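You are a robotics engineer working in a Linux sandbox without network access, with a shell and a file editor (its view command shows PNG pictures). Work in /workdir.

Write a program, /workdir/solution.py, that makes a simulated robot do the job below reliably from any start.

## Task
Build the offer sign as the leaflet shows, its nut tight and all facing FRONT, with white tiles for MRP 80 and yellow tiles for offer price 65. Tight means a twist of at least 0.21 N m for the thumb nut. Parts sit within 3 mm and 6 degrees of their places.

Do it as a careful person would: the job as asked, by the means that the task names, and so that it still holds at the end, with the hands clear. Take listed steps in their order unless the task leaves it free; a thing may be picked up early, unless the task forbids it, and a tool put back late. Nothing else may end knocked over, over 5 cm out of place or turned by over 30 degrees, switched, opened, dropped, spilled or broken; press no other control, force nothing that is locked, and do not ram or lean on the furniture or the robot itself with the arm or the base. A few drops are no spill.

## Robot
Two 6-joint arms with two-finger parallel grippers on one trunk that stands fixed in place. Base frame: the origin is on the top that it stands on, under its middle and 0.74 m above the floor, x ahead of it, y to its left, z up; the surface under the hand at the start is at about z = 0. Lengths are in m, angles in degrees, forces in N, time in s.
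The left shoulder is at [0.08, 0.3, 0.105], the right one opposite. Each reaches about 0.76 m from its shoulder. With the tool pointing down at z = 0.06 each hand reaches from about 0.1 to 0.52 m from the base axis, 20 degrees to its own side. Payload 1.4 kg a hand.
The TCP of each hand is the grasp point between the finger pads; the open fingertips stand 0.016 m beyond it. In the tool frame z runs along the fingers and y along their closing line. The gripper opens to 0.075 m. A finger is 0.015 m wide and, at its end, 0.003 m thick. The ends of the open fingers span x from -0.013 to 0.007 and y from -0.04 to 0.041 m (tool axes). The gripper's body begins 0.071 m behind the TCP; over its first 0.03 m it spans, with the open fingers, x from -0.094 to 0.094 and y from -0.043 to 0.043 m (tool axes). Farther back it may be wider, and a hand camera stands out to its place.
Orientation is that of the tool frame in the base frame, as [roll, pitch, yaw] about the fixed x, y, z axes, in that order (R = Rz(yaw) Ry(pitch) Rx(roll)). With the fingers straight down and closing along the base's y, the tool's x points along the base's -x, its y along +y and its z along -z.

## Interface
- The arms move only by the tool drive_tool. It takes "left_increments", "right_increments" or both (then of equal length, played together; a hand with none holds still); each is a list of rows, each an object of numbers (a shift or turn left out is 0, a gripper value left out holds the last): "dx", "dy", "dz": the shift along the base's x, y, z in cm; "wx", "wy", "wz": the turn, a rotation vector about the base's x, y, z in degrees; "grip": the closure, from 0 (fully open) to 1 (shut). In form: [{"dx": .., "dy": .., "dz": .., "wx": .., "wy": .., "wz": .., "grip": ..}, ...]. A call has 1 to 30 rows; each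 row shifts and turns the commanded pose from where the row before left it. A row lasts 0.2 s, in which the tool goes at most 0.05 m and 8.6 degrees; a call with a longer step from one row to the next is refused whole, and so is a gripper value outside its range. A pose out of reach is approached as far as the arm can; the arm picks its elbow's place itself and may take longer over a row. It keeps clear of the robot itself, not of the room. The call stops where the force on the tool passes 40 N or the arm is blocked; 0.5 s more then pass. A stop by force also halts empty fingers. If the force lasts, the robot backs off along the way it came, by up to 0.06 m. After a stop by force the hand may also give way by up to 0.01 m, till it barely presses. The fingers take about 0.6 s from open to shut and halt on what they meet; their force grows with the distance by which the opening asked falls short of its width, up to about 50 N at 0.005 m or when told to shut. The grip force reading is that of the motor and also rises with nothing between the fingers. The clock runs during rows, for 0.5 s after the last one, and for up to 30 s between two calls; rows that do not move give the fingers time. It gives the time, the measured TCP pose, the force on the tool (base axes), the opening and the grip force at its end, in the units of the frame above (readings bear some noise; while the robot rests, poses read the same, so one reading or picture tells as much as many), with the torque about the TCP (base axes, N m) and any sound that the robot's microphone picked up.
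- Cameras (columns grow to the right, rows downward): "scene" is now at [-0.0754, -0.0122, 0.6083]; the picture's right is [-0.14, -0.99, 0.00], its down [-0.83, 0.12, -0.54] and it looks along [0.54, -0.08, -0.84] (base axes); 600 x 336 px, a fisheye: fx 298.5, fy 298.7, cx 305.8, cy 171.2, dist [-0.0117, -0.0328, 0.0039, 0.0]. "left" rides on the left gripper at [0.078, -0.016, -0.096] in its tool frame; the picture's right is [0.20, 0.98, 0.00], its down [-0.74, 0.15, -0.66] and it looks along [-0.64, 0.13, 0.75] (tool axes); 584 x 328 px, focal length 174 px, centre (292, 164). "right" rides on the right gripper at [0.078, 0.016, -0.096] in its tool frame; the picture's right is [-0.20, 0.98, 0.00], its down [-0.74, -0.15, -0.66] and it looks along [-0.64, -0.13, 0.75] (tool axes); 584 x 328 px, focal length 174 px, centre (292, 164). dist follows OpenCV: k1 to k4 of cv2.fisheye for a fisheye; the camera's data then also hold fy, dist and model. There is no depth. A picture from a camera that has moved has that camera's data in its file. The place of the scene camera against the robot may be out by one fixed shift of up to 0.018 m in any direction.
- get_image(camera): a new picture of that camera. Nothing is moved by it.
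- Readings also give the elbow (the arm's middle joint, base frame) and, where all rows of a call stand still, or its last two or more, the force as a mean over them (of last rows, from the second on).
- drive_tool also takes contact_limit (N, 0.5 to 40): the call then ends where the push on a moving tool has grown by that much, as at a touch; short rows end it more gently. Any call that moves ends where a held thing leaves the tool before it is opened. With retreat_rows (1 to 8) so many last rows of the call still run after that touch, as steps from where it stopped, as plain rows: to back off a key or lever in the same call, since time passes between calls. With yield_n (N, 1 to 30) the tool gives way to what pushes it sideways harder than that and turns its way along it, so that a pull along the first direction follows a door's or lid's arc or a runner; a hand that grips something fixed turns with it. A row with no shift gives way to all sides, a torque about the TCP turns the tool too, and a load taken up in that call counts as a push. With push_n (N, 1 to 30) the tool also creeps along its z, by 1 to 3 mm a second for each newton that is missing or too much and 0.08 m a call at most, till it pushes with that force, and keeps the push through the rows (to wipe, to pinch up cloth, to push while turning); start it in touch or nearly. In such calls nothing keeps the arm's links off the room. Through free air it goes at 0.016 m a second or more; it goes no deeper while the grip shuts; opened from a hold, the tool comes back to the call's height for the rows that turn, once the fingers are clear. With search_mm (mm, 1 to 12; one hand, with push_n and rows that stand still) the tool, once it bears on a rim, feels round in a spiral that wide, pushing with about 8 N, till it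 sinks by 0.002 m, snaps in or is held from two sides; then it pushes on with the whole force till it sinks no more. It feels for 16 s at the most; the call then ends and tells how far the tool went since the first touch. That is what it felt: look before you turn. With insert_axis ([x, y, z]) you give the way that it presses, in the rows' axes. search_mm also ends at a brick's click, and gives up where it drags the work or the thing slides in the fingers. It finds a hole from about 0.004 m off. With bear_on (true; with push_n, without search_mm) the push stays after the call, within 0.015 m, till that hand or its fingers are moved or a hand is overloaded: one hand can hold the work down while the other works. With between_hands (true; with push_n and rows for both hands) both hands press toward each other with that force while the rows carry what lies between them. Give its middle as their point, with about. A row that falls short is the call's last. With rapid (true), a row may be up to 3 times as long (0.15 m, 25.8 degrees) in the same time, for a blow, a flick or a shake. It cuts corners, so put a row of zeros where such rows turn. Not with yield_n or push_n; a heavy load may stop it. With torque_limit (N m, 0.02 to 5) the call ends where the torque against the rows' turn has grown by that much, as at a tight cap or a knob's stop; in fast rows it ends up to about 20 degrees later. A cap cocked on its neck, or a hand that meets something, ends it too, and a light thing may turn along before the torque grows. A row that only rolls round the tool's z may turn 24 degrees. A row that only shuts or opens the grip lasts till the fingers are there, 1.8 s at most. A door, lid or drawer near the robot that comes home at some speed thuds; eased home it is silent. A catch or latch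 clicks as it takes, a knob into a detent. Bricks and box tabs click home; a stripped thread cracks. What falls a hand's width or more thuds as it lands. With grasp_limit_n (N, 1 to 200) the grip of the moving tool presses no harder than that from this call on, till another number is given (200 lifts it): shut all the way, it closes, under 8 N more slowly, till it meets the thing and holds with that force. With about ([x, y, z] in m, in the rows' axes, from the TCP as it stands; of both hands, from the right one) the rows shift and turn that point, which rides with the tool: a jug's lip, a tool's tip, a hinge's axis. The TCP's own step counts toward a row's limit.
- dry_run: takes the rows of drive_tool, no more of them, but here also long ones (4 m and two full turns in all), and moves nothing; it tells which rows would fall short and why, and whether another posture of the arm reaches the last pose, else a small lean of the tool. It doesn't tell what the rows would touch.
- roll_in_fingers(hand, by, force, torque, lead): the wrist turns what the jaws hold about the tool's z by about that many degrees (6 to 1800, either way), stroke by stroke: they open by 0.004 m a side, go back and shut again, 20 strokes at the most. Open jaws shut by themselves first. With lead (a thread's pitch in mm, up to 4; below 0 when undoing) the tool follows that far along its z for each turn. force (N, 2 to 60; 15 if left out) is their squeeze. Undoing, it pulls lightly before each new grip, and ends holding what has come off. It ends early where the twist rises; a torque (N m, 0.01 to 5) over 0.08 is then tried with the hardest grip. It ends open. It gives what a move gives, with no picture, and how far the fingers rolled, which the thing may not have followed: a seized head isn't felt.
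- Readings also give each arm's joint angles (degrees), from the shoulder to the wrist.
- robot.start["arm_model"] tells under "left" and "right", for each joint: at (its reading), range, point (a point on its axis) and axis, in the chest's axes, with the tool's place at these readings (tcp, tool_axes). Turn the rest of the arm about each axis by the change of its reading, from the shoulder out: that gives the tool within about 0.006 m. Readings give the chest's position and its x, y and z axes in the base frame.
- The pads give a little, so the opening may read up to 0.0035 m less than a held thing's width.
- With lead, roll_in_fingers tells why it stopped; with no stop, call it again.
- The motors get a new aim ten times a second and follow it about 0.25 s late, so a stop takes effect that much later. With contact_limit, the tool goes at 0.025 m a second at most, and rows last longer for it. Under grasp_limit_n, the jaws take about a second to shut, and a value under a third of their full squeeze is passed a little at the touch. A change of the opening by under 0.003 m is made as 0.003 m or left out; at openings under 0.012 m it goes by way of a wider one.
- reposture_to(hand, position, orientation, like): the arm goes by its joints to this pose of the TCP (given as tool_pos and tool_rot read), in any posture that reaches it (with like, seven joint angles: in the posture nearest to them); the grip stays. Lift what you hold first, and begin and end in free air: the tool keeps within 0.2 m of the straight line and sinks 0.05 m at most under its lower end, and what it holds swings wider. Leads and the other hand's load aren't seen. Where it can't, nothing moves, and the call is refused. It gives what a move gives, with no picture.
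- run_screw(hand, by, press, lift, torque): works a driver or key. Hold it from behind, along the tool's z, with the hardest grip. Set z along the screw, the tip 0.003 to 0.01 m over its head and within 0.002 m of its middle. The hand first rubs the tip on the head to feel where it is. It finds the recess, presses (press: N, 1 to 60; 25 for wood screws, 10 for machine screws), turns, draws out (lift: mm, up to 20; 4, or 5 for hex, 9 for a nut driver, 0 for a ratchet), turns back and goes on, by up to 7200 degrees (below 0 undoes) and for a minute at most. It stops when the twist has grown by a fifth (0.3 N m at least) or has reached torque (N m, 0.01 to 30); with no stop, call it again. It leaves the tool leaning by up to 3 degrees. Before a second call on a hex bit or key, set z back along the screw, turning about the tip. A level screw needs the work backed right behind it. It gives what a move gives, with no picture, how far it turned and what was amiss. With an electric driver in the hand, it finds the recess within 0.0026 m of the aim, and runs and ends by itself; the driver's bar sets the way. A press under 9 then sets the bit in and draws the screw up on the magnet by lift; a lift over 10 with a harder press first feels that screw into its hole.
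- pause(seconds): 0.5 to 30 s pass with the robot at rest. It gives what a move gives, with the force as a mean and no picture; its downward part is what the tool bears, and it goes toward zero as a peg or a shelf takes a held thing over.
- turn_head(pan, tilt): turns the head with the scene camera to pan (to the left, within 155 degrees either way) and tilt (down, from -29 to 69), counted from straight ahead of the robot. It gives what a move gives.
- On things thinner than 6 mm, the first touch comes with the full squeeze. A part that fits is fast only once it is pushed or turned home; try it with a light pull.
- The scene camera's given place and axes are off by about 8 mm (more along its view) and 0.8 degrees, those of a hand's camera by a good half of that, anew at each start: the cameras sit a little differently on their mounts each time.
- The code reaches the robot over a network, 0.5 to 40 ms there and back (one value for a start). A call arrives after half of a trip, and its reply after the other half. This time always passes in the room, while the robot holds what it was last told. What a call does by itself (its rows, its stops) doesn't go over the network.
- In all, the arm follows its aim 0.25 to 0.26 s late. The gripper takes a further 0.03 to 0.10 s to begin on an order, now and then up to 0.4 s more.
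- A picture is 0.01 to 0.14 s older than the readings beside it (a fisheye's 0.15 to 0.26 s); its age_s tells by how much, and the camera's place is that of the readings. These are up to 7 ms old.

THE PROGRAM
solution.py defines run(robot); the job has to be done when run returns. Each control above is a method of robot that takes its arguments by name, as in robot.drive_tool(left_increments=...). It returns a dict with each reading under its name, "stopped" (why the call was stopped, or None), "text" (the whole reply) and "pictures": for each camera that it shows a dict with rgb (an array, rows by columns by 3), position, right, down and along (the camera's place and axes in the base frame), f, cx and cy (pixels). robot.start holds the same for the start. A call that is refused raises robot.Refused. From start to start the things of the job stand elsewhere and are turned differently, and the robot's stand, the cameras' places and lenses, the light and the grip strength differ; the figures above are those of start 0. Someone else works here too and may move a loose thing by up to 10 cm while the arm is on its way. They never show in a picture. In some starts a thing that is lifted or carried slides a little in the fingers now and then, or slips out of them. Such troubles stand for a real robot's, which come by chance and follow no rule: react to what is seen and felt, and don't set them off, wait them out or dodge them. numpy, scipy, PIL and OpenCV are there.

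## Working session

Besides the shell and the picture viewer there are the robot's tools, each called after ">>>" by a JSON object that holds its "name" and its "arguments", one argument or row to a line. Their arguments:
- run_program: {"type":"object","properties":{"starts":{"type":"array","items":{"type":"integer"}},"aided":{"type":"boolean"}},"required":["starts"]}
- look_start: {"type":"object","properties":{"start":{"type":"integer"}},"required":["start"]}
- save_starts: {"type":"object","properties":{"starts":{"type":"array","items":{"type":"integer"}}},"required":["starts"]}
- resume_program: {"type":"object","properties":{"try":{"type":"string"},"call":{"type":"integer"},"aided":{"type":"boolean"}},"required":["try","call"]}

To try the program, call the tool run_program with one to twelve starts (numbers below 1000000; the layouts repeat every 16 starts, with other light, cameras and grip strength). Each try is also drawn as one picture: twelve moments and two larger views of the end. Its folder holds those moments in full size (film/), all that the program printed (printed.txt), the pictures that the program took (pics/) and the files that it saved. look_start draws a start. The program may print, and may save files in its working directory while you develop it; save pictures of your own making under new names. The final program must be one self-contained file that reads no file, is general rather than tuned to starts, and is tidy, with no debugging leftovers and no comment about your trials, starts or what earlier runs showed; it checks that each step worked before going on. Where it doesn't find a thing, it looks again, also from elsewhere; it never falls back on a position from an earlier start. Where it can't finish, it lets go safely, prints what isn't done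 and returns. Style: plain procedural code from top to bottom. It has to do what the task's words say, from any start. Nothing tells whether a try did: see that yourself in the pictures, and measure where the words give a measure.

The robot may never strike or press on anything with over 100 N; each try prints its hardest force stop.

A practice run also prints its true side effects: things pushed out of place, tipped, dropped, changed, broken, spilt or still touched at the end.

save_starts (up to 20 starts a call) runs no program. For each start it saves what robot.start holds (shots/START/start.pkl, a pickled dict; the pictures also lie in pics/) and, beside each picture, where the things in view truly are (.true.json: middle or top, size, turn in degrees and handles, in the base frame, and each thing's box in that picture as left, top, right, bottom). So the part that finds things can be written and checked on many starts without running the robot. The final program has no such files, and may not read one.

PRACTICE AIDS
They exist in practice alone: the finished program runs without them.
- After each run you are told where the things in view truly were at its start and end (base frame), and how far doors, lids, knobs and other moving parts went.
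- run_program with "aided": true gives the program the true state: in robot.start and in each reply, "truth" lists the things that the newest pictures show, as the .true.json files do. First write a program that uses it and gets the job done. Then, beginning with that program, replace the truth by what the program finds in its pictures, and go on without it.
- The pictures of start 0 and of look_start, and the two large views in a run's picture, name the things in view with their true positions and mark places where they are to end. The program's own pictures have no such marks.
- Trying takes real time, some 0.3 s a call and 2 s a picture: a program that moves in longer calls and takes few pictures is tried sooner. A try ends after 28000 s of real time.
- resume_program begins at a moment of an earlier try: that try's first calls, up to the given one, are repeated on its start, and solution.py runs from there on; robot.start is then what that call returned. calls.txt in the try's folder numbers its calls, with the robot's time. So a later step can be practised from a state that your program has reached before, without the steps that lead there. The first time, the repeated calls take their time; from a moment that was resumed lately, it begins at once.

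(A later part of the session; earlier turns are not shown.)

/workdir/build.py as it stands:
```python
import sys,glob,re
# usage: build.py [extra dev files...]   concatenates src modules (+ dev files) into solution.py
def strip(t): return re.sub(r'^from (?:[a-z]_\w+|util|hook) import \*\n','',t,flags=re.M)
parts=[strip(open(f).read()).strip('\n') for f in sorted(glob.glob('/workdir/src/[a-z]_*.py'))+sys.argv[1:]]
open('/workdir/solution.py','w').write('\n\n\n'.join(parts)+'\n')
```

```bash
cd /workdir && cat src/k_seek.py src/l_hold.py
```

```text
from j_plan import *
# ---------------------------------------------------------------- keeping track of the table

OVERVIEWS = np.array([[-50, -10, 97, 83, 0, 0], [-20, -8, 93, 82, 15, 35]]) * DEG  # postures of the left arm


def differs(a, b, distance, angle):
    return np.linalg.norm((a - b)[:3, 3]) > distance or abs(wrap(yaw_of(a) - yaw_of(b))) > angle


def catch_up(s, pic, name):
    """Seeks a loose part near its last place, and enters it anew if it has been moved; tells whether it has."""
    fit = find(s, pic, name, pose_of(s, name))
    if fit is None or likeness(pic, name, fit) < 0.6:
        return False
    move = inverse(pose_of(s, name)) @ pose_of(s, pic.camera) @ fit.view
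    turned = {"foot": np.abs(yaw_of(move)), "rail": np.abs(wrap(2 * yaw_of(move))) / 2}.get(name, 0)
    if np.linalg.norm(move[:2, 3]) < 0.007 and turned < 3 * DEG:
        return False
    enter_found(s, pic, name, fit)
    note("moved", name, move)
    return True


def in_doubt(name, fit):
    return fit is not None and (fit.share < (0.5 if name in ROUND else 0.7) or name == "rail" and fit.lengthwise < 0.4)


def look(s, camera):
    """Takes a picture into the estimate; gives it, with the fits of the parts and the names of those that have moved."""
    pic = prepare(s, camera, s.robot.get_image(camera=camera)["pictures"][camera])
    if camera in HANDS and s.arms[camera].width > 0.03 and not held_by(s, camera):
        fit_fingers(s, pic, camera)
    pic.fits = fit_picture(s, pic, [name for name in PARTS if camera in HANDS or name not in TILES + ["header"]])
    pic.doubtful = [name for name in LOOSE if parent_of(s, name) == "table" and in_doubt(name, pic.fits[name])]
    pic.moved = [name for name in pic.doubtful if camera == "scene" and catch_up(s, pic, name)]
    pic.fits.update(fit_picture(s, pic, pic.moved))
    note(s, pic)
    return pic


def find_missing(s, pic):
    for name in ("rack", "stand") + LOOSE:
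        fit = None if name in s.things else find(s, pic, name)
        if fit is not None:
            enter_found(s, pic, name, fit)
            note("found", name, round(likeness(pic, name, fit), 2), s)


def check_table(s):
    """Looks over the whole table with both arms out of the way."""
    park(s, *HANDS)
    pic = look(s, "scene")
    find_missing(s, pic)
    map_clutter(s, pic)


def inspect(s, spots, weigh, keep_clear=()):
    """Looks at the spots with the hand that sees them best; gives the picture."""
    park(s, *HANDS)
    hand = go_to_view(s, HANDS, spots, weigh, keep_clear)
    if hand is None:
        raise Setback("no hand gets a view")
    return look(s, hand)


def locate(s, *names):
    """Makes sure that the parts' places are known; what the head doesn't see, the hands search for."""
    check_table(s)
    patches = [np.array([x, y, 0]) for x in (0.13, 0.3, 0.45) for y in (0, -0.18, 0.18, -0.38, 0.38)]
    unknown = [("unknown", np.eye(4), [box(0.3, 1, 1.4, 0, 0.11)])]
    for name in names:
        near = s.last_seen.get(name, shift(0.2, 0, 0))[:3, 3]
        for patch in sorted(patches, key=lambda patch: np.linalg.norm(patch - near)):
            if name not in s.things:
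                find_missing(s, inspect(s, patch + np.c_[rectangle(0, 0, 0.14, 0.14), np.zeros(4)], from_above, unknown))
        if name not in s.things:
            raise Setback(f"the {name} is nowhere to be seen")


def from_above(sight):
    return -sight[:, 2]


def rouse(s):
    """Lifts the arms out of the head's view and finds the parts from there."""
    for hand in HANDS:
        follow_freely(s, hand, [np.array([0, 5, 70, 65, 0, 0]) * DEG, PARKED[hand]])
    s.robot.turn_head(pan=0, tilt=60)
    picture = s.robot.get_image(camera="scene")["pictures"]["scene"]
    enter(s, "scene camera", "table", given_eye(picture), spread_of(10, 10, 14, 0.8, 0.8, 0.8))
    pic = prepare(s, "scene", picture)
    find_missing(s, pic)
    fit_picture(s, pic, ("rack", "stand") + LOOSE)
    map_clutter(s, pic)


def survey(s):
    """Gets to know each arm's errors from a few looks of its own, and makes sure of all parts."""
    for hand in HANDS:
        park(s, OTHER[hand])
        for posture in OVERVIEWS:
            travel(s, hand, posture * np.array([SIDE[hand], 1, 1, 1, SIDE[hand], SIDE[hand]]))
            find_missing(s, look(s, hand))
    locate(s, "rack", "stand", *LOOSE)


# ---------------------------------------------------------------- reading the print

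# The tiles' digits as 12 rows of 8 dots, a byte a row.
GLYPHS = {digit: np.unpackbits(np.frombuffer(bytes.fromhex(dots), np.uint8)) for digit, dots in (
    ("0", "3c7e666666666666667e7e3c"), ("3", "3c7e66660e1c0e06667e7e3c"), ("5", "7e7e60607e7e0606667e7e3c"),
    ("6", "3c7e6660607e7e66667e7e3c"), ("7", "7e7e0e0e0c1c183838383870"), ("8", "3c7e66667e3c7e66667e7e3c"))}


def face_points(x, y, z):
    return np.stack(np.meshgrid(x, y, z), -1).transpose(2, 0, 1, 3).reshape(-1, 3)


def colours_at(s, pic, name, points):
    """Colours of points on a part, and which of them show."""
    points = apply(relative(s, name, pic.camera)[0], points)
    return sample(pic.rgb, project(pic, points[None]))[0], unhidden(pic, all_bodies(s), name, pose_of(s, pic.camera), points)


def read_tiles(s, wanted):
    """Reads the digits in the rack; gives the names of the tiles with the wanted colours and digits."""
    dots, tiles = face_points((np.arange(8) - 3.5) * 0.00275, -0.006, 0.0565 - np.arange(12) * 0.003), {}
    for _ in range(3):
        unread, inward = [name for name in TILES if name not in tiles.values()], pose_of(s, "rack")[:3, 1]
        spots = np.vstack([apply(pose_of(s, name), dots[[0, 7, -8, -1]]) for name in unread or TILES])
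        pic = inspect(s, spots, lambda sight: np.maximum(sight @ inward, 0))
        for name in unread:
            colours, shows = colours_at(s, pic, name, dots)
            if shows.mean() > 0.75:
                match, digit = max((-np.corrcoef(colours[shows, 1], glyph[shows])[0, 1], digit) for digit, glyph in GLYPHS.items())
                note("read", name, digit, match)
                if match > 0.7:
                    tiles[s.things[name].kind, digit] = name
        if all(tile in tiles for tile in wanted):
            return [tiles[tile] for tile in wanted]
    raise Setback("the digits can't be read")


def check_rail_front(s):
    """Looks at a long side of the rail: only its front bears white lettering."""
    across = pose_of(s, "rail")[:3, 1]
    spots = apply(pose_of(s, "rail"), face_points(np.linspace(-0.11, 0.11, 6), (-0.014, 0.014), 0.03))
    pic = inspect(s, spots, lambda sight: np.abs(sight @ across))
    side, pale = np.sign(inverse(relative(s, "rail", pic.camera)[0])[1, 3]), []
    for x in (np.r_[-0.086:-0.06:0.002, 0.036:0.11:0.002], np.r_[-0.125:-0.095:0.004, -0.05:0.025:0.004]):
        colours, shows = colours_at(s, pic, "rail", face_points(-side * x, side * 0.014, np.r_[0.011:0.024:0.002]))
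        pale.append((colours[shows, 1] > 0.55 * colours[shows, 0]).mean() if shows.mean() > 0.3 else np.nan)
    lettering, plain = pale
    note("rail front", side, lettering, plain)
    if not (fits_well(pic.fits["rail"]) and plain < 0.08 and (lettering < 0.05 or lettering > 0.2)):
        raise Setback("the rail's lettering can't be made out")
    if (lettering > 0.2) != (side < 0):
        turn_round(s, "rail")
    s.rail_checked = True
from k_seek import *
# ---------------------------------------------------------------- taking hold of parts
# A hold is the tool's pose in the part's frame. The pads lie on upright faces, and the tool may lean along them.
# Holds in one row of a table differ only by a spin that leaves a round part as it is.

RIMS = {"table": 0.0, "foot": ROD_TOP, "rail": RAIL_HEIGHT, "rack": RACK_TOP, "stand": STAND_TOP}


def hold_table(kind, width, opening, spots, most_lean, turns, spins=1):
    """The holds of a kind of part, but for those in which the hand would touch the part or what it stands on."""
    solids, finger = MODELS[kind].solids, FINGER_SKIN + [0, opening / 2, 0]
    top, holds, dislikes, hovers = max(body.corners[:, 2].max() for body in solids), [], [], []
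    for x, z in spots:
        for lean in np.arange(-most_lean, most_lean + 1, 7) * DEG:
            hold = shift(x, 0, z) @ turn(1, lean) @ DOWN
            points = apply(hold, np.vstack([finger, HAND_SKINS["left"]]))
            if depth_in(solids, points).max() < -0.006 and points[:, 2].min() > 0.001:
                for yaw in np.arange(turns) / turns * 2 * np.pi:
                    holds.append(turn(2, yaw + np.arange(spins) / spins * 2 * np.pi) @ hold)
                    dislikes.append(0.5 * abs(lean) + 3 * abs(x))
                    hovers.append(max(top + 0.028 - z, 0.04) + 0.02)
    return SimpleNamespace(width=width, opening=opening, holds=np.array(holds), dislike=np.array(dislikes),
                           hover=np.array(hovers))


HOLDS = {
    "foot": hold_table("foot", 0.008, 0.04, [(0, 0.082)], 28, 24),
    "column": hold_table("column", 0.026, 0.052, [(0, 0.045), (0, 0.058)], 35, 1, 16),
    "rail": hold_table("rail", 0.028, 0.052, [(0, 0.0225)], 35, 2),
    "nut": hold_table("nut", 0.031, 0.055, [(0, 0.0195)], 21, 1, 16),
    "white": hold_table("white", 0.012, 0.034, [(0, 0.044), (0, 0.053)], 42, 2),
    "header": hold_table("header", 0.008, 0.04, [(x, z) for x in (0, -0.05) for z in (0.095, 0.108, 0.12)], 42, 2),
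}
HOLDS["yellow"] = HOLDS["white"]


def station(s, parent, place):
    """A place for a part on a parent: its pose, and how far it has to go straight up from there to be free."""
    return SimpleNamespace(pose=pose_of(s, parent) @ place, draw=max(RIMS[parent] - place[2, 3], 0) + 0.004)


def station_of(s, name):
    return station(s, s.things[name].parent, s.things[name].pose)


def joint_margin(q):
    """1 is plenty of room in all joints, 0 none."""
    return np.minimum(joint_room(q) / (6 * DEG) + 0.1, 1)


def clear_margin(s, hand, name, end, holds, hovers, bodies):
    """The hand's clearance as it comes down open, shuts and lifts; 1 is plenty, 0 none."""
    kind, tools = HOLDS[s.things[name].kind], end.pose @ holds
    heights = np.array([0 * hovers, 0.3 * hovers, 0.6 * hovers, hovers])
    q = within_reach(s, hand, raised(tools, heights))
    coming = arm_room(s, hand, q, kind.opening, bodies + [(name, end.pose, s.things[name].model.solids)])
    q = within_reach(s, hand, raised(tools, np.array([[0], [0.5], [1]]) * (end.draw + 0.012)))
    return (np.minimum(coming.min(0) - 0.002, arm_room(s, hand, q, kind.width, bodies).min(0)) - 0.001) / 0.007


def best_carry(s, name, start, goal, least=0.0):
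    """The hand and the holds at both ends that leave most margin; None if none leaves `least`."""
    kind, ends, best = HOLDS[s.things[name].kind], (start, goal), None
    bodies = obstacles(s, HANDS, [name] + riders_of(s, name))
    for hand in HANDS:
        q = np.array([[motor_angles(s, hand, raised(end.pose @ kind.holds, height)) for height in (0, end.draw)] for end in ends])
        margins, unchecked = joint_margin(q).min(1), np.ones(q[:, 0].shape[:-1], bool)
        dislike = kind.dislike[:, None] + np.nan_to_num(np.abs(q[:, 0, ..., 4:]) @ [0.15, 0.06])
        dislike += sum(np.linalg.norm((end.pose - BASE[hand])[:2, 3]) for end in ends)
        while True:
            worth = np.where(margins > least, margins - dislike, -np.inf)
            rows = np.argsort(-worth.max(-1).min(0))[:5]
            spins = np.argsort(-worth[:, rows], axis=-1)[..., :3]
            row, (first, last), top = rows[0], spins[:, 0, 0], worth[:, rows[0]].max(-1).min()
            if top <= (best.worth if best else -np.inf):
                break
            if not unchecked[[0, 1], row, [first, last]].any():
                best = SimpleNamespace(worth=top, margin=margins[[0, 1], row, [first, last]].min(), hand=hand,
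                                       hold=kind.holds[row, first], last_hold=kind.holds[row, last], hover=kind.hover[row])
                break
            for k, end in enumerate(ends):
                at = np.repeat(rows, spins.shape[-1]), spins[k].ravel()
                room = clear_margin(s, hand, name, end, kind.holds[at], kind.hover[at[0]], bodies)
                margins[k][at], unchecked[k][at] = np.minimum(margins[k][at], room), False
    return best


def look_before_grasp(s, hand, name):
    """Makes sure that the part is still there; one that stands in a holder may be judged by that."""
    for _ in range(2):
        pic = look(s, hand)
        if pic.doubtful and look(s, "scene").moved:
            raise Setback("something has been moved")
        if pic.fits[name] is not None and pic.fits[name].share > 0.25 and parent_of(s, name) != "table":
            return
        if fits_well(pic.fits[name]):
            return
    if parent_of(s, name) == "table" and name in LOOSE and not riders_of(s, name):
        forget(s, name)
    raise Setback(f"the {name} doesn't show where it was")


def approach(s, name, hand, hold, hover):
    """Brings the open fingers round a part."""
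    def tool(height):
        return raised(pose_of(s, name) @ hold, height)

    park(s, OTHER[hand])
    travel(s, hand, within_reach(s, hand, tool(hover)), opening=HOLDS[s.things[name].kind].opening)
    for height in (0.014, 0.002):
        look_before_grasp(s, hand, name)
        line_to(s, hand, tool(height), pace=0.6, rest=2)
    if settle(s, hand, tool(0), np.eye(4), spread_of(1.2, 0.9, 1, 1.5, 2, 1.5)) > 3:
        raise Setback(f"the fingers don't get round the {name}")


def grasp(s, name, hand, force=200):
    kind = HOLDS[s.things[name].kind]
    set_opening(s, hand, 0, grasp_limit_n=force)
    if abs(s.arms[hand].width + 0.001 - kind.width) > 0.003:
        note("missed", hand, s)
        set_opening(s, hand, kind.opening)
        loosen(s, name, spread_of(4, 4, 1, 2, 2, 5))
        raise Setback(f"the fingers didn't close on the {name}")


def allow_for_slide(s, name, distance, angle):
    """A held part may have slid along the pads by so many millimetres and degrees."""
    loosen(s, name, spread_of(distance, 0.1 * distance, distance, 0.1 * angle, angle, 0.1 * angle), inverse(s.things[name].pose))


def pick(s, name, carry):
    """Takes a part and lifts it free. The pads centre it between them and lay its faces along them."""
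    hand, start = carry.hand, station_of(s, name)
    note("PICK", name, hand, carry.margin, carry.hold @ DOWN)
    approach(s, name, hand, carry.hold, carry.hover)
    grasp(s, name, hand)
    offset = to_twist(inverse(pose_of(s, hand)) @ pose_of(s, name) @ carry.hold) * [1, 0, 1, 0, 1, 0]
    enter(s, name, hand, from_twist(offset) @ inverse(carry.last_hold), np.zeros(6), s.things[name].kind)
    loosen(s, name, spread_of(1.5, 0.3, 1.5, 0.4, 1.5, 0.4), carry.last_hold)
    line_to(s, hand, raised(pose_of(s, hand), start.draw + 0.02), pace=0.4, rest=2)
    note("lifted", hand, s)


def move_part(s, name, pose, **options):
    """Takes a held part along a straight line to the pose."""
    thing = s.things[name]
    line_to(s, thing.parent, pose @ inverse(thing.pose), thing.pose[:3, 3], **options)


def carry_to(s, name, pose):
    thing = s.things[name]
    travel(s, thing.parent, within_reach(s, thing.parent, pose @ inverse(thing.pose), thing.pose[:3, 3]), pace=0.7)


def let_go(s, name, parent, place, spread):
    """Opens the hand, enters the part at its place and draws the hand up from it."""
    thing = s.things[name]
    hand, top = thing.parent, max(body.corners[:, 2].max() for body in thing.model.solids)
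    relax(s, hand)
    set_opening(s, hand, HOLDS[thing.kind].opening)
    enter(s, name, parent, place, spread, thing.kind)
    tool = pose_of(s, hand)
    line_to(s, hand, raised(tool, max(pose_of(s, name)[2, 3] + top + 0.035 - tool[2, 3], 0.04)), pace=0.6, rest=2)


def set_down(s, name, spot):
    """Stands a held part on the table."""
    hand = parent_of(s, name)
    carry_to(s, name, raised(spot, 0.025))
    allow_for_slide(s, name, 2, 3)
    look(s, hand)
    move_part(s, name, raised(spot, -0.003), pace=0.25, rest=3)
    let_go(s, name, "table", on_table(pose_of(s, name)), spread_of(3, 3, 0.1, 0.05, 0.05, 2 * (name not in ROUND)))
    look(s, hand)
    note("set down", name, s)


def free_spots(s, name, keep_clear=()):
    """Poses on the table, in random order, with room all round the part."""
    x, y, yaw = s.random.uniform([0.1, -0.42, -np.pi], [0.52, 0.42, np.pi], (1500, 3)).T
    poses = shift(x, y, 0) @ turn(2, yaw)
    bodies = obstacles(s, HANDS, [name]) + list(keep_clear)
    room = clearance(s, bodies, apply(poses, PART_SKINS[s.things[name].kind][::2]), floor=1).min(-1)
    return poses[room > min(0.035, 0.7 * room.max())]


def set_aside(s, name, later, goal, keep_clear=()):
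    """Moves a part to a free spot from which it can be carried to its goal, as things will stand `later`."""
    start, spots, best = station_of(s, name), free_spots(s, name, keep_clear), None
    way = sum(np.linalg.norm((spots - end.pose)[:, :2, 3], axis=1) for end in (start, goal))
    for spot in spots[np.argsort(way)][:80]:
        between, least = station(s, "table", spot), best[0] if best else 0.1
        second = best_carry(later, name, between, goal, least)
        first = second and best_carry(s, name, start, between, least)
        if first:
            best = min(first.margin, second.margin), first, spot
            if best[0] > 0.8:
                break
    if best is None:
        raise Setback(f"there is no spot to set the {name} aside")
    pick(s, name, best[1])
    set_down(s, name, best[2])
```

```bash
cd /workdir && cat src/m_site.py src/n_build.py; python build.py dev/hook.py; python -c "import solution"
```

```text
from l_hold import *
# ---------------------------------------------------------------- where to build
# The arms reach over the rod only in a narrow ring. The foot is too heavy to carry, so it is slid there by its rod.

FOOT_LIFT = 12.0  # newtons of the foot's weight that the hand takes while it slides
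STIFFNESS = np.array([80, 80, 80, 10, 10, 10])  # of the joints, N m a radian
STROKE = 75 * DEG  # the nut is turned from this far to one side to as far to the other


def foot_path(start, site):
    move, angle = (site - start)[:2, 3], wrap(yaw_of(site) - yaw_of(start))
    t = np.linspace(0, 1, int(max(np.linalg.norm(move) / 0.02, abs(angle) / (10 * DEG))) + 2)
    return shift(t * move[0], t * move[1], 0) @ start @ turn(2, t * angle)


def swept(path):
    return [("path", pose, MODELS["foot"].solids[:1]) for pose in path]


def in_the_way(s, path):
    skins = {name: apply(pose_of(s, name), PART_SKINS[name]) for name in LOOSE[1:] if parent_of(s, name) == "table"}
    return [name for name, points in skins.items()
            if depth_in(MODELS["foot"].solids[:1], apply(inverse(path), points * [1, 1, 0] + 0.01 * Z)).max() > -0.012]


def as_built(s, site, steps):
    """A copy of the estimate with the foot at the site and the steps done."""
    things = {name: SimpleNamespace(**vars(thing)) for name, thing in s.things.items()}
    things["foot"].pose = site
    for name, parent, seat in steps:
        things[name].parent, things[name].pose = parent, seat
    return SimpleNamespace(**{**vars(s), "things": things})


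def screwing_hand(site):
    return min(HANDS, key=lambda hand: np.linalg.norm((site - BASE[hand])[:2, 3]))


def screwing_poses(nut, angles):
    """Tool poses round the nut, at these angles from the arm's own plane."""
    outward = (nut - BASE[screwing_hand(nut)])[:2, 3]
    return shift(*nut[:3, 3] + 0.021 * Z) @ turn(2, np.arctan2(outward[1], outward[0]) + angles) @ DOWN


def building_cost(s, site, steps, blocking, budget):
    """What speaks against building at the site: tight margins and extra moves; infinite beyond the budget."""
    t, cost = as_built(s, site, steps), 0.0
    for name, parent, seat in reversed(steps):
        goal, carry = station(t, parent, seat), None
        least = max(1 - np.sqrt(max(budget - cost, 0) / 2), 0.1)
        if name not in blocking:
            t.things[name] = s.things[name]
            carry = best_carry(t, name, station_of(t, name), goal, least)
        if carry is None and name in LOOSE:
            ends = [goal] if name in blocking else [goal, station_of(t, name)]
            carries = [best_carry(t, name, end, end, least) for end in ends]
            carry, cost = all(carries) and carries[0], cost + 0.5 * (name not in blocking)
        if not carry:
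            return np.inf
        cost += 2 * (1 - carry.margin) ** 2 + 0.2 * (carry.margin - carry.worth)
        if name in blocking:
            del t.things[name]
    return cost


def choose_site(s, steps):
    """The pose of the foot at which the whole sign is built with least trouble."""
    start, count = pose_of(s, "foot"), 900
    bases = np.array([BASE[hand] for hand in HANDS])[s.random.integers(2, size=count)]
    sites = bases @ turn(2, s.random.uniform(-1.9, 1.9, count)) @ shift(s.random.uniform(0.18, 0.3, count), 0, -bases[:, 2, 3])
    sites = np.concatenate([[start], sites @ turn(2, s.random.uniform(-np.pi, np.pi, count))])
    sign, fixed = as_built(s, np.eye(4), steps), obstacles(s, [], list(LOOSE))
    points = np.vstack([apply(pose_of(sign, name), PART_SKINS[name][::3]) for name in ("foot", "rail", "header")])
    rooms, options = clearance(s, fixed, apply(sites, points), floor=1).min(-1), []
    for k in np.flatnonzero(rooms > np.r_[0.005, np.full(count, 0.018)]):
        path = foot_path(start, sites[k])
        room = clearance(s, fixed, apply(path, PART_SKINS["foot"][::2]), floor=1).min(-1)
        strokes = screwing_poses(raised(sites[k], 0.127), np.array([-STROKE, 0, STROKE]))
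        margin = joint_margin(motor_angles(s, screwing_hand(sites[k]), strokes)).min()
        if margin > 0 and room.min() > min(0.01, room[0] - 0.002):
            blocking = in_the_way(s, path) if k else []
            effort = (0.5 + 0.03 * len(path)) * (k > 0) + 0.6 * len(blocking) + (1 - margin) ** 2
            options.append((effort, k, blocking))
    best, best_cost = None, 9.0
    for effort, k, blocking in sorted(options):
        cost = effort + building_cost(s, sites[k], steps, blocking, best_cost - effort - 1) if effort + 1.3 < best_cost else np.inf
        if cost < best_cost:
            best, best_cost = sites[k], cost
            note("site", k, best, effort, cost, blocking)
    if best is None:
        raise Setback("there is no place to build the sign")
    return best


def best_slide(s, path):
    """The hand and the row of the foot's holds with most margin all along the path; None if there is none."""
    kind, options = HOLDS["foot"], []
    bodies = obstacles(s, HANDS, ["foot"] + riders_of(s, "foot"))
    for hand in HANDS:
        q = motor_angles(s, hand, path[:, None] @ kind.holds[:, 0])
        margins = joint_margin(q).min(0)
        dislike = kind.dislike + np.nan_to_num(np.abs(q[..., 4:]) @ [0.3, 0.06]).max(0)
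        dislike = dislike + np.linalg.norm((path - BASE[hand])[:, :2, 3], axis=1).max() * 2
        rows = np.argsort(dislike - margins)[:12]
        rooms = [clear_margin(s, hand, "foot", station(s, "table", pose), kind.holds[rows, 0], kind.hover[rows], bodies)
                 for pose in path[[0, len(path) // 2, -1]]]
        margins = np.minimum(margins[rows], np.min(rooms, 0))
        options += [(margin - dislike[row], hand, row) for margin, row in zip(margins, rows) if margin > 0.3]
    return max(options)[1:] if options else None


def let_go_of_foot(s):
    let_go(s, "foot", "table", on_table(pose_of(s, "foot")), spread_of(4, 4, 0.1, 0.05, 0.05, 8))


def slide_foot(s, site):
    """Takes most of the foot's weight by its rod and slides it toward the site, as far as one hold allows."""
    path = foot_path(pose_of(s, "foot"), site)
    while best_slide(s, path) is None:
        if len(path) < 4:
            raise Setback("no hand can slide the foot")
        path = path[:len(path) * 2 // 3]
    hand, row = best_slide(s, path)
    note("SLIDE", hand, HOLDS["foot"].holds[row, 0] @ DOWN, path[-1])
    approach(s, "foot", hand, HOLDS["foot"].holds[row, 0], HOLDS["foot"].hover[row])
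    grasp(s, "foot", hand)
    hand_over(s, "foot", hand)
    arm, lag = s.arms[hand], np.zeros(6)
    q = motor_angles(s, hand, foot_path(on_table(pose_of(s, "foot")), path[-1]) @ relative(s, hand, "foot")[0])
    lifts = [FOOT_LIFT * forward(hand, angles)[2, :3] @ joint_twists(hand, angles)[:3] / STIFFNESS for angles in q]
    aims = with_lead(arm, q) + np.array(lifts)
    drive(s, hand, [aims[0] - share * lifts[0] for share in (0.7, 0.4, 0.2, 0)], pace=0.25)
    for k in [*range(1, len(q) - 1, 2), -1, -1, -1, -1]:
        drive(s, hand, [aims[k] + lag], pace=0.25)
        lag += 0.7 * (q[k] - arm.q)
        note("slid", hand, s, k, inverse(path[-1]) @ pose_of(s, "foot"), lag / DEG)
        if np.abs(lag).max() > 12 * DEG or k < 0 and not differs(pose_of(s, "foot"), path[-1], 0.005, 2 * DEG):
            break
    drive(s, hand, [arm.aim + share * (arm.q - arm.aim) for share in (0.25, 0.5, 0.75)], pace=0.25)
    let_go_of_foot(s)
    look(s, hand)
    note("foot", "foot", s, inverse(path[-1]) @ pose_of(s, "foot"))


def place_foot(s, steps):
    """Chooses where to build, clears the way and slides the foot there."""
    for _ in range(4):
        site = choose_site(s, steps)
        if differs(pose_of(s, "foot"), site, MM, DEG):
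            path = foot_path(pose_of(s, "foot"), site)
            for k, (name, parent, seat) in enumerate(steps):
                if name in in_the_way(s, path):
                    later = as_built(s, site, steps[:k])
                    set_aside(s, name, later, station(later, parent, seat), swept(path))
                    locate(s, *LOOSE)
            slide_foot(s, site)
            locate(s, *LOOSE)
        if not differs(pose_of(s, "foot"), site, 0.008, 4 * DEG):
            s.site = pose_of(s, "foot")
            return
    raise Setback("the foot stays short of its place")
from m_site import *
# ---------------------------------------------------------------- fitting a part into its seat

RAIL_SEAT = FOOT_TOP + COLUMN_HEIGHT
NUT_SEAT = RAIL_SEAT + RAIL_HEIGHT
THREAD_START = 0.127  # where the nut comes to rest on the rod before it is turned
SLOT_FLOOR = 0.018
LINED_UP = {"rail": spread_of(0.35, 0.35, 1.2, 1.2, 1.2, 0.6), "header": spread_of(0.4, 0.4, 1.2, 1.2, 0.4, 0.15),
            "column": spread_of(0.35, 0.35, 1.2, 1.2, 1.2, 20), "nut": spread_of(0.35, 0.35, 1.2, 1.2, 1.2, 20),
            "white": spread_of(0.4, 0.4, 1.2, 1.2, 1.2, 1), "yellow": spread_of(0.4, 0.4, 1.2, 1.2, 1.2, 1)}


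def tips_of(name):
    """The points of a part that have to enter."""
    return np.outer((-LEG_X, LEG_X) if name == "header" else (0,), X)


def heights_over(s, name, pose):
    return apply(inverse(pose) @ pose_of(s, name), tips_of(name))[:, 2]


def shoulder_way(s, name):
    """Twist of a held part, in its own frame, for a turn of the shoulder."""
    thing = s.things[name]
    return adjoint(inverse(thing.pose)) @ joint_twists(thing.parent, s.arms[thing.parent].q)[:, 1]


def post_observer(s, name, mouth, depth):
    """Brings the other hand's camera to where it sees the part and its seat across the holding hand's view."""
    hand = parent_of(s, name)
    along = (mouth - pose_of(s, hand + " camera"))[:3, 3]
    along /= np.linalg.norm(along)
    points = PART_SKINS[s.things[name].kind]
    spots = np.vstack([apply(pose_of(s, name), points[::len(points) // 12 + 1]), apply(mouth, np.repeat(tips_of(name), 6, 0))])
    coming = [(label, raised(pose, height), solids) for label, pose, solids in hand_bodies(s, hand)
              for height in (0.05, -depth / 2, -depth - 0.015)]

    def across(sight):
        return np.linalg.norm(np.cross(sight, along), axis=1) * np.hypot(sight[:, 0], sight[:, 1]) * ramp(-sight[:, 2], 0, 0.45)

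    return go_to_view(s, [OTHER[hand]], spots, across, coming)


def see_in_hand(s, name, cameras):
    """Makes out how a part sits in the fingers, in which it may have slid."""
    for distance, angle in ((2, 3), (6, 10)):
        allow_for_slide(s, name, distance, angle)
        fits = [look(s, camera).fits[name] for camera in cameras]
        if fits_well(fits[-1]) and fits[-1].share > 0.65:
            return
    if not any(fits_well(fit) for fit in fits):
        raise Setback(f"the {name} can't be made out in the fingers")


def line_up(s, name, parent, mouth, cameras):
    """Sets the part just over the mouth, where a dip of the shoulder alone takes it in."""
    thing = s.things[name]

    def goal():
        way = shoulder_way(s, name)
        lowest = (way[2] + np.cross(way[3:], tips_of(name))[:, 2]).max()
        return pose_of(s, parent) @ mouth @ from_twist(0.003 * way / lowest)

    move_part(s, name, raised(goal(), 0.002), pace=0.5, rest=2)
    for attempt in range(4):
        settle(s, thing.parent, goal(), thing.pose, LINED_UP[thing.kind])
        allow_for_slide(s, name, 0.3, 0.3)
        for camera in cameras:
            look(s, camera)
        off = to_twist(inverse(goal()) @ pose_of(s, name))
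        note("lined", name, off, s)
        if attempt and (np.abs(off) < 1.3 * LINED_UP[thing.kind]).all():
            return
    settle(s, thing.parent, goal(), thing.pose, LINED_UP[thing.kind])


def dip(s, name, mouth, depth):
    """Lowers a part by the shoulder alone: while the other joints stick, it keeps its line."""
    hand = parent_of(s, name)
    arm, sink = s.arms[hand], -(heights_over(s, name, mouth).mean() + depth) / shoulder_way(s, name)[2]
    shoulder = np.eye(6)[1] * (sink + arm.sticks[1, 1] - arm.sticks[:, 1].mean())
    drive(s, hand, [arm.q + arm.sticks.mean(0) + share * shoulder for share in (0.4, 0.6, 0.8, 1)], rest=3)
    note("dip", hand, inverse(mouth) @ pose_of(s, name), s)


def lower(s, name, mouth, depth):
    """Lets a part that has entered down to its seat, easing it sideways where it catches; tells whether it got there."""
    catches, aside = 0, np.zeros(3)
    while catches < 7:
        height = heights_over(s, name, mouth).mean()
        aim = max(height - (0.006 if catches else 0.009 if height > -0.02 else 0.025), -depth - 0.003)
        move_part(s, name, raised(mouth, aim) @ shift(*aside), pace=0.3, rest=3)
        now, off = heights_over(s, name, mouth), (inverse(mouth) @ pose_of(s, name))[:3, 3] * [1, 1, 0]
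        note("lower", parent_of(s, name), aim * 1e3, inverse(mouth) @ pose_of(s, name), aside * 1e3, s)
        if now.max() < -depth + (0.0025 if catches > 1 else 0.0015):
            return True
        if height - now.mean() > max(0.4 * (height - aim), 0.002):
            catches, aside = 0, np.zeros(3)
        else:
            way = apply(turn(2, 2.4), aside) if catches else -off
            catches, aside = catches + 1, way / (np.linalg.norm(way) + 1e-9) * (0.002 + 0.0005 * catches)
    return False


def insert(s, name, parent, seat):
    """Takes a held part into its seat and lets go of it."""
    hand, depth = parent_of(s, name), RIMS[parent] - seat[2, 3]
    mouth = raised(seat, depth)
    park(s, OTHER[hand])
    carry_to(s, name, raised(pose_of(s, parent) @ mouth, 0.018))
    cameras = [hand]
    see_in_hand(s, name, cameras)
    for attempt in range(3):
        observer = post_observer(s, name, pose_of(s, parent) @ mouth, depth)
        cameras = [hand] + [observer] * bool(observer)
        see_in_hand(s, name, cameras[1:] or cameras)
        line_up(s, name, parent, mouth, cameras)
        checkpoint(s, f"{name[-3:].strip()}{attempt}".replace(" ", ""))
        dip(s, name, pose_of(s, parent) @ mouth, 0.0055)
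        allow_for_slide(s, name, 1.5, 1.5)
        look(s, cameras[-1])
        if heights_over(s, name, pose_of(s, parent) @ mouth).max() < -0.002 and lower(s, name, pose_of(s, parent) @ mouth, depth):
            break
        note("NOT IN", name, heights_over(s, name, pose_of(s, parent) @ mouth) * 1e3)
        move_part(s, name, raised(pose_of(s, name), 0.012 - heights_over(s, name, pose_of(s, parent) @ mouth).min()), pace=0.3)
    else:
        raise Setback(f"the {name} doesn't go in")
    let_go(s, name, parent, seat, spread_of(0.5, 0.5, 2, 1.5, 0.7, 1.5 * (name not in ROUND)))
    loosen(s, "foot", spread_of(0.5, 0.5, 0, 0, 0, 0.4))
    for camera in cameras[::-1]:
        look(s, camera)
    note("placed", name, inverse(seat) @ s.things[name].pose, s)


def is_seated(s, name, parent, seat):
    if parent_of(s, name) != parent:
        return False
    off = to_twist(inverse(seat) @ s.things[name].pose)
    return (np.abs(off) < spread_of(2.5, 2.5, 2.2, 5, 3, 360 if name in ROUND else 2)).all()


def mount(s, steps):
    """Does the first of the steps: fetches the part and seats it."""
    name, parent, seat = steps[0]
    if parent_of(s, name) not in HANDS:
        locate(s, "foot", name)
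        if parent_of(s, "rail") != "foot" and (s.site is None or differs(pose_of(s, "foot"), s.site, 0.015, 6 * DEG)):
            locate(s, *LOOSE)
            if not s.rail_checked:
                check_rail_front(s)
                park(s, *HANDS)
            place_foot(s, steps)
        if name == "rail" and not s.rail_checked:
            check_rail_front(s)
        if name in LOOSE and not best_carry(s, name, station_of(s, name), station(s, parent, seat), 0.15):
            set_aside(s, name, s, station(s, parent, seat))
        carry = best_carry(s, name, station_of(s, name), station(s, parent, seat))
        if carry is None:
            raise Setback(f"no hand can take the {name} to its seat")
        pick(s, name, carry)
    insert(s, name, parent, seat)
    if not is_seated(s, name, parent, seat):
        raise Setback(f"the {name} doesn't sit right")


# ---------------------------------------------------------------- the nut

NUT_PITCH = 0.00125
SNUG, TIGHT = 0.22, 0.52  # readings of the twist; about 0.1 N m of them is the wrist's own friction


def turn_nut(s, hand, height, angles, force, limit):
    """One stroke through the angles, till the twist reaches the limit; gives the angle turned and the last twist."""
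    def way(start, end):
        nut = shift(*pose_of(s, "nut")[:2, 3], height)
        return within_reach(s, hand, screwing_poses(nut, np.linspace(start, end, int(abs(end - start) / (6 * DEG)) + 2)[1:]))

    arm = s.arms[hand]
    follow_freely(s, hand, way(-arm.q[5], angles[0]))
    grasp(s, "nut", hand, force)
    for start, end in zip(angles, angles[1:]):
        follow(s, hand, way(start, end), rest=2)
        twist = abs(s.reading[hand + "_ft_torque"][2])
        if twist > limit:
            break
    note("stroke", hand, end / DEG, twist, s)
    relax(s, hand)
    set_opening(s, hand, 0.046)
    return angles[0] - end, twist


def tighten_nut(s):
    """Runs the nut down in a light grip, then draws it tight in the hardest one."""
    nut = pose_of(s, "nut")
    hand, height = screwing_hand(nut), nut[2, 3]
    approach(s, "nut", hand, inverse(nut) @ screwing_poses(nut, STROKE), 0.04)
    for _ in range(22):
        angle, twist = turn_nut(s, hand, height, np.linspace(STROKE, -STROKE, 4), 20, SNUG)
        height = max(height - NUT_PITCH * angle / (2 * np.pi), NUT_SEAT)
        if twist > SNUG:
            break
    for _ in range(3):
        if turn_nut(s, hand, height, np.arange(40, -41, -4) * DEG, 200, TIGHT)[1] > TIGHT:
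            break
    else:
        raise Setback("the nut doesn't get tight")
    enter(s, "nut", "foot", shift(0, 0, height), spread_of(0.2, 0.2, 2, 0.3, 0.3, 0))
    loosen(s, "foot", spread_of(1, 1, 0, 0, 0, 1))
    loosen(s, "rail", spread_of(0, 0, 0, 0, 0, 1.5))
    line_to(s, hand, raised(pose_of(s, hand), 0.035), pace=0.6, rest=2)
    look(s, hand)
    inspect(s, apply(pose_of(s, "nut"), PART_SKINS["nut"]), lambda sight: np.hypot(sight[:, 0], sight[:, 1]))
    note("nut", "nut", s.things["nut"].pose, s.things["rail"].pose, s)
    if s.things["nut"].pose[2, 3] > NUT_SEAT + 0.002:
        raise Setback("the nut has stopped short of the rail")


# ---------------------------------------------------------------- the job

PRICES = [("white", "8"), ("white", "0"), ("yellow", "6"), ("yellow", "5")]


def recover(s):
    """Frees both hands from whatever they are at; a carried part stays in the fingers."""
    for hand, arm in s.arms.items():
        if held_by(s, hand) == "foot":
            let_go_of_foot(s)
        if not held_by(s, hand) and arm.width < 0.033:
            set_opening(s, hand, arm.width + 0.02)
        for _ in range(5):
            if arm_room(s, hand, arm.q, arm.width, obstacles(s, HANDS), load_of(s, hand)) < 0.008:
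                line_to(s, hand, raised(pose_of(s, hand), 0.03), pace=0.4)


def persist(s, action, *arguments):
    """Does an action, and after a setback does it again."""
    for attempt in range(5):
        try:
            if attempt:
                recover(s)
            return action(s, *arguments)
        except (Setback, s.robot.Refused) as setback:
            print(f"Setback: {setback}")
            note("SETBACK", setback)
    raise Setback(f"{action.__name__} failed")


def build(s):
    rouse(s)
    persist(s, survey)
    tiles = persist(s, read_tiles, PRICES)
    steps = [("column", "foot", shift(0, 0, FOOT_TOP)), ("rail", "foot", shift(0, 0, RAIL_SEAT)),
             ("nut", "foot", shift(0, 0, THREAD_START))]
    steps += [(name, "rail", shift(x, 0, SLOT_FLOOR)) for name, x in zip(tiles, SLOT_X)]
    steps += [("header", "rail", shift(0, 0, SLOT_FLOOR))]
    for k, (name, _, _) in enumerate(steps):
        checkpoint(s, f"step{k}")
        persist(s, mount, steps[k:])
        if name == "nut":
            persist(s, tighten_nut)
    park(s, *HANDS)


def run(robot):
    s = dev_state(robot)
    try:
        build(s)
    except Setback as setback:
        print(f"Not done: {setback}")
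```

>>> {"name": "run_program", "arguments": {
  "starts": [13,12,1,0,2,3],
  "aided": true
}}

```text
start 13: the program ran to its end; ended at 928 s after 589 calls; force stops 0; side effects: none; picture: runs/023_start13/film.png
truly, at the start (base frame, m): sign foot middle [0.21, 0.008, 0.068], turned -59.0 degrees; sign column middle [0.455, 0.366, 0.035], turned -69.0 degrees; price rail middle [0.485, -0.129, 0.017], turned -92.0 degrees; zero tile middle [0.29, -0.14, 0.037], turned -90.0 degrees; eight tile middle [0.29, -0.24, 0.037], turned -90.0 degrees; five tile middle [0.36, -0.14, 0.037], turned -90.0 degrees; six tile middle [0.36, -0.19, 0.037], turned -90.0 degrees; header board middle [0.385, 0.275, 0.071], turned 0.0 degrees; thumb nut middle [0.399, 0.13, 0.008], turned 32.0 degrees; seven tile middle [0.36, -0.24, 0.037], turned -90.0 degrees; three tile middle [0.29, -0.19, 0.037], turned -90.0 degrees; rose soap carton middle [0.421, 0.51, 0.043], turned -93.0 degrees; moth ball carton middle [0.343, 0.51, 0.037], turned -89.0 degrees; oats carton middle [0.395, -0.525, 0.02], turned -87.0 degrees; flush block carton middle [0.499, 0.51, 0.035], turned -88.0 degrees; air freshener carton middle [0.265, 0.51, 0.039], turned -86.0 degrees
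truly, at the end (base frame, m): sign foot middle [0.21, 0.008, 0.068], turned -59.0 degrees; sign column middle [0.21, 0.009, 0.051], turned -129.0 degrees; price rail middle [0.21, 0.008, 0.103], turned -59.0 degrees; zero tile middle [0.183, 0.054, 0.135], turned -59.0 degrees; eight tile middle [0.162, 0.09, 0.135], turned -59.0 degrees; five tile middle [0.258, -0.071, 0.135], turned -59.0 degrees; six tile middle [0.237, -0.036, 0.135], turned -59.0 degrees; header board middle [0.21, 0.009, 0.169], turned -59.0 degrees; thumb nut middle [0.21, 0.008, 0.128], turned -34.0 degrees; moth ball carton middle [0.343, 0.51, 0.037], turned -89.0 degrees; air freshener carton middle [0.265, 0.51, 0.039], turned -86.0 degrees; rose soap carton middle [0.421, 0.51, 0.043], turned -93.0 degrees; salt carton middle [0.295, -0.525, 0.018], turned -94.0 degrees; oats carton middle [0.395, -0.525, 0.02], turned -87.0 degrees; moth ball carton middle [0.343, 0.605, 0.037], turned -93.0 degrees; air freshener carton middle [0.265, 0.605, 0.039], turned -89.0 degrees
truly, parts that move: brown carton left wall turns from 90 (shut) to 0 (open) degrees: 2 at the start, 2 to 2 on the way, 2 at the end; brown carton left top flap turns from 90 (shut) to 0 (open) degrees: 0 at the start, 0 to 0 on the way, 0 at the end
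Setback: the nut can't be made out in the fingers
Setback: the tile 3 can't be made out in the fingers

start 12: the program ran to its end; ended at 958 s after 532 calls; force stops 0; side effects: none; picture: runs/023_start12/film.png
truly, at the start (base frame, m): sign foot middle [0.21, 0.082, 0.068], turned 142.0 degrees; sign column middle [0.265, -0.113, 0.035], turned -36.0 degrees; price rail middle [0.464, -0.178, 0.017], turned 110.0 degrees; zero tile middle [0.29, -0.19, 0.037], turned -90.0 degrees; eight tile middle [0.29, -0.29, 0.037], turned -90.0 degrees; five tile middle [0.36, -0.19, 0.037], turned -90.0 degrees; six tile middle [0.36, -0.24, 0.037], turned -90.0 degrees; header board middle [0.385, 0.222, 0.071], turned 0.0 degrees; thumb nut middle [0.367, 0.073, 0.008], turned -118.0 degrees; seven tile middle [0.36, -0.29, 0.037], turned -90.0 degrees; three tile middle [0.29, -0.24, 0.037], turned -90.0 degrees; rose soap carton middle [0.421, 0.46, 0.043], turned -93.0 degrees; moth ball carton middle [0.343, 0.46, 0.037], turned -89.0 degrees; flush block carton middle [0.499, 0.46, 0.035], turned -88.0 degrees; air freshener carton middle [0.265, 0.46, 0.039], turned -86.0 degrees; rose soap carton middle [0.421, 0.555, 0.043], turned -88.0 degrees
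truly, at the end (base frame, m): sign foot middle [0.127, -0.053, 0.068], turned -131.0 degrees; sign column middle [0.128, -0.052, 0.051], turned 2.0 degrees; price rail middle [0.127, -0.054, 0.103], turned -131.0 degrees; zero tile middle [0.162, -0.015, 0.135], turned -132.0 degrees; eight tile middle [0.19, 0.017, 0.135], turned -132.0 degrees; five tile middle [0.065, -0.124, 0.135], turned -132.0 degrees; six tile middle [0.094, -0.093, 0.135], turned -132.0 degrees; header board middle [0.127, -0.054, 0.169], turned -131.0 degrees; thumb nut middle [0.127, -0.053, 0.128], turned 173.0 degrees; moth ball carton middle [0.343, 0.46, 0.037], turned -89.0 degrees; air freshener carton middle [0.265, 0.46, 0.039], turned -86.0 degrees; rose soap carton middle [0.421, 0.46, 0.043], turned -93.0 degrees; moth ball carton middle [0.343, 0.555, 0.037], turned -93.0 degrees; air freshener carton middle [0.265, 0.555, 0.039], turned -89.0 degrees; rose soap carton middle [0.421, 0.555, 0.043], turned -88.0 degrees; oats carton middle [0.395, -0.575, 0.02], turned -87.0 degrees
truly, parts that move: brown carton left top flap turns from 90 (shut) to 0 (open) degrees: 0 at the start, 0 to 0 on the way, 0 at the end; brown carton left wall turns from 90 (shut) to 0 (open) degrees: 2 at the start, 2 to 2 on the way, 2 at the end
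Setback: the header doesn't show where it was

start 1: the program ran to its end; ended at 1064 s after 678 calls; force stops 0; side effects: none; picture: runs/023_start1/film.png
truly, at the start (base frame, m): sign foot middle [0.305, -0.068, 0.068], turned -108.0 degrees; sign column middle [0.139, 0.004, 0.035], turned -60.0 degrees; price rail middle [0.415, -0.065, 0.017], turned -89.0 degrees; zero tile middle [0.24, -0.24, 0.037], turned -90.0 degrees; eight tile middle [0.24, -0.34, 0.037], turned -90.0 degrees; five tile middle [0.31, -0.24, 0.037], turned -90.0 degrees; six tile middle [0.31, -0.29, 0.037], turned -90.0 degrees; header board middle [0.335, 0.175, 0.071], turned 0.0 degrees; thumb nut middle [0.187, 0.066, 0.008], turned 92.0 degrees; seven tile middle [0.31, -0.34, 0.037], turned -90.0 degrees; rose soap carton middle [0.371, 0.41, 0.043], turned -93.0 degrees; flush block carton middle [0.449, 0.41, 0.035], turned -88.0 degrees; three tile middle [0.24, -0.29, 0.037], turned -90.0 degrees; moth ball carton middle [0.293, 0.41, 0.037], turned -89.0 degrees; rose soap carton middle [0.371, 0.505, 0.043], turned -88.0 degrees; flush block carton middle [0.449, 0.505, 0.035], turned -92.0 degrees
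truly, at the end (base frame, m): sign foot middle [0.244, -0.06, 0.068], turned -113.0 degrees; sign column middle [0.245, -0.061, 0.051], turned -94.0 degrees; price rail middle [0.245, -0.061, 0.103], turned 153.0 degrees; zero tile middle [0.279, 0.037, 0.027], turned 67.0 degrees; eight tile middle [0.303, 0.071, 0.018], turned -30.0 degrees; five tile middle [0.185, -0.22, 0.006], turned -176.0 degrees; six tile middle [0.228, -0.107, 0.047], turned -113.0 degrees; header board middle [0.247, -0.062, 0.131], turned -113.0 degrees; thumb nut middle [0.244, -0.06, 0.128], turned 37.0 degrees; rose soap carton middle [0.371, 0.41, 0.043], turned -93.0 degrees; rose soap carton middle [0.371, 0.505, 0.043], turned -88.0 degrees; moth ball carton middle [0.293, 0.41, 0.037], turned -89.0 degrees; moth ball carton middle [0.293, 0.505, 0.037], turned -93.0 degrees; seven tile middle [0.31, -0.34, 0.037], turned -90.0 degrees; flush block carton middle [0.449, 0.41, 0.035], turned -88.0 degrees; flush block carton middle [0.449, 0.505, 0.035], turned -92.0 degrees
Setback: the rail's lettering can't be made out
Setback: the nut can't be made out in the fingers
Setback: the nut can't be made out in the fingers

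start 0: the program ran to its end; ended at 882 s after 501 calls; force stops 0; side effects: none; picture: runs/023_start0/film.png
truly, at the start (base frame, m): sign foot middle [0.274, -0.118, 0.068], turned -17.0 degrees; sign column middle [0.416, 0.25, 0.035], turned -88.0 degrees; price rail middle [0.453, -0.142, 0.017], turned 114.0 degrees; zero tile middle [0.29, -0.29, 0.037], turned -90.0 degrees; eight tile middle [0.29, -0.39, 0.037], turned -90.0 degrees; five tile middle [0.36, -0.29, 0.037], turned -90.0 degrees; six tile middle [0.36, -0.34, 0.037], turned -90.0 degrees; header board middle [0.385, 0.125, 0.071], turned 0.0 degrees; thumb nut middle [0.319, 0.044, 0.008], turned 93.0 degrees; rose soap carton middle [0.421, 0.36, 0.043], turned -93.0 degrees; moth ball carton middle [0.343, 0.36, 0.037], turned -89.0 degrees; seven tile middle [0.36, -0.39, 0.037], turned -90.0 degrees; three tile middle [0.29, -0.34, 0.037], turned -90.0 degrees; flush block carton middle [0.499, 0.36, 0.035], turned -88.0 degrees; air freshener carton middle [0.265, 0.36, 0.039], turned -86.0 degrees; rose soap carton middle [0.421, 0.455, 0.043], turned -88.0 degrees
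truly, at the end (base frame, m): sign foot middle [0.154, -0.097, 0.068], turned -94.0 degrees; sign column middle [0.155, -0.097, 0.051], turned -158.0 degrees; price rail middle [0.155, -0.097, 0.103], turned -94.0 degrees; zero tile middle [0.159, -0.045, 0.135], turned -94.0 degrees; eight tile middle [0.161, -0.003, 0.135], turned -94.0 degrees; five tile middle [0.148, -0.191, 0.135], turned -94.0 degrees; six tile middle [0.151, -0.149, 0.135], turned -94.0 degrees; header board middle [0.155, -0.097, 0.169], turned -94.0 degrees; thumb nut middle [0.154, -0.097, 0.128], turned 131.0 degrees; moth ball carton middle [0.343, 0.455, 0.037], turned -93.0 degrees; air freshener carton middle [0.265, 0.455, 0.039], turned -89.0 degrees; rose soap carton middle [0.421, 0.455, 0.043], turned -88.0 degrees; seven tile middle [0.36, -0.39, 0.037], turned -90.0 degrees; moth ball carton middle [0.343, 0.36, 0.037], turned -89.0 degrees; air freshener carton middle [0.265, 0.36, 0.039], turned -86.0 degrees; rose soap carton middle [0.421, 0.36, 0.043], turned -93.0 degrees

start 2: the program ran to its end; ended at 1163 s after 709 calls; force stops 0; side effects: none; picture: runs/023_start2/film.png
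truly, at the start (base frame, m): sign foot middle [0.148, -0.109, 0.068], turned 173.0 degrees; sign column middle [0.248, 0.017, 0.035], turned 75.0 degrees; price rail middle [0.432, -0.182, 0.017], turned -60.0 degrees; zero tile middle [0.24, -0.24, 0.037], turned -90.0 degrees; eight tile middle [0.24, -0.34, 0.037], turned -90.0 degrees; five tile middle [0.31, -0.24, 0.037], turned -90.0 degrees; six tile middle [0.31, -0.29, 0.037], turned -90.0 degrees; header board middle [0.335, 0.175, 0.071], turned 0.0 degrees; thumb nut middle [0.225, 0.076, 0.008], turned -129.0 degrees; seven tile middle [0.31, -0.34, 0.037], turned -90.0 degrees; rose soap carton middle [0.371, 0.41, 0.043], turned -93.0 degrees; flush block carton middle [0.449, 0.41, 0.035], turned -88.0 degrees; moth ball carton middle [0.293, 0.41, 0.037], turned -89.0 degrees; three tile middle [0.24, -0.29, 0.037], turned -90.0 degrees; rose soap carton middle [0.371, 0.505, 0.043], turned -88.0 degrees; flush block carton middle [0.449, 0.505, 0.035], turned -92.0 degrees
truly, at the end (base frame, m): sign foot middle [0.145, -0.094, 0.068], turned -129.0 degrees; sign column middle [0.146, -0.094, 0.051], turned 59.0 degrees; price rail middle [0.146, -0.095, 0.103], turned -129.0 degrees; zero tile middle [0.178, -0.054, 0.135], turned -129.0 degrees; eight tile middle [0.205, -0.022, 0.135], turned -129.0 degrees; five tile middle [0.086, -0.168, 0.135], turned -128.0 degrees; six tile middle [0.114, -0.136, 0.135], turned -129.0 degrees; header board middle [0.145, -0.096, 0.169], turned -129.0 degrees; thumb nut middle [0.145, -0.094, 0.128], turned -18.0 degrees; rose soap carton middle [0.371, 0.505, 0.043], turned -88.0 degrees; rose soap carton middle [0.371, 0.41, 0.043], turned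 -93.0 degrees; moth ball carton middle [0.293, 0.505, 0.037], turned -93.0 degrees; moth ball carton middle [0.293, 0.41, 0.037], turned -89.0 degrees; air freshener carton middle [0.215, 0.505, 0.039], turned -89.0 degrees; seven tile middle [0.31, -0.34, 0.037], turned -90.0 degrees; air freshener carton middle [0.215, 0.41, 0.039], turned -86.0 degrees
Setback: the foot stays short of its place
Setback: the nut can't be made out in the fingers

start 3: the program ran to its end; ended at 539 s after 315 calls; force stops 0; side effects: none; picture: runs/023_start3/film.png
truly, at the start (base frame, m): sign foot middle [0.165, -0.127, 0.068], turned -155.0 degrees; sign column middle [0.211, 0.199, 0.035], turned -171.0 degrees; price rail middle [0.363, -0.17, 0.017], turned -60.0 degrees; zero tile middle [0.19, -0.29, 0.037], turned -90.0 degrees; five tile middle [0.26, -0.29, 0.037], turned -90.0 degrees; six tile middle [0.26, -0.34, 0.037], turned -90.0 degrees; header board middle [0.285, 0.125, 0.071], turned 0.0 degrees; thumb nut middle [0.204, 0.059, 0.008], turned 94.0 degrees; flush block carton middle [0.399, 0.36, 0.035], turned -88.0 degrees; rose soap carton middle [0.321, 0.36, 0.043], turned -93.0 degrees; flush block carton middle [0.399, 0.455, 0.035], turned -92.0 degrees; moth ball carton middle [0.243, 0.36, 0.037], turned -89.0 degrees; seven tile middle [0.26, -0.39, 0.037], turned -90.0 degrees; rose soap carton middle [0.321, 0.455, 0.043], turned -88.0 degrees; leaflet middle [0.569, -0.156, 0.133], turned -89.0 degrees; three tile middle [0.19, -0.34, 0.037], turned -90.0 degrees
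truly, at the end (base frame, m): sign foot middle [0.124, -0.052, 0.068], turned -118.0 degrees; sign column middle [0.124, -0.052, 0.051], turned -164.0 degrees; price rail middle [0.125, -0.053, 0.103], turned -118.0 degrees; zero tile middle [0.19, -0.29, 0.037], turned -90.0 degrees; eight tile middle [0.19, -0.39, 0.037], turned -90.0 degrees; five tile middle [0.26, -0.29, 0.037], turned -90.0 degrees; six tile middle [0.26, -0.34, 0.037], turned -90.0 degrees; header board middle [0.285, 0.125, 0.071], turned 0.0 degrees; thumb nut middle [0.204, 0.059, 0.008], turned 94.0 degrees; seven tile middle [0.26, -0.39, 0.037], turned -90.0 degrees; three tile middle [0.19, -0.34, 0.037], turned -90.0 degrees; oats carton middle [0.295, -0.675, 0.02], turned -87.0 degrees; shoe polish carton middle [0.095, -0.675, 0.015], turned -85.0 degrees; leaflet middle [0.569, -0.156, 0.133], turned -89.0 degrees
Setback: the foot stays short of its place
Setback: the nut doesn't show where it was
Setback: the nut doesn't show where it was
Setback: the nut doesn't show where it was
Setback: the nut doesn't show where it was
Setback: there is no spot to set the nut aside
Not done: mount failed
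```

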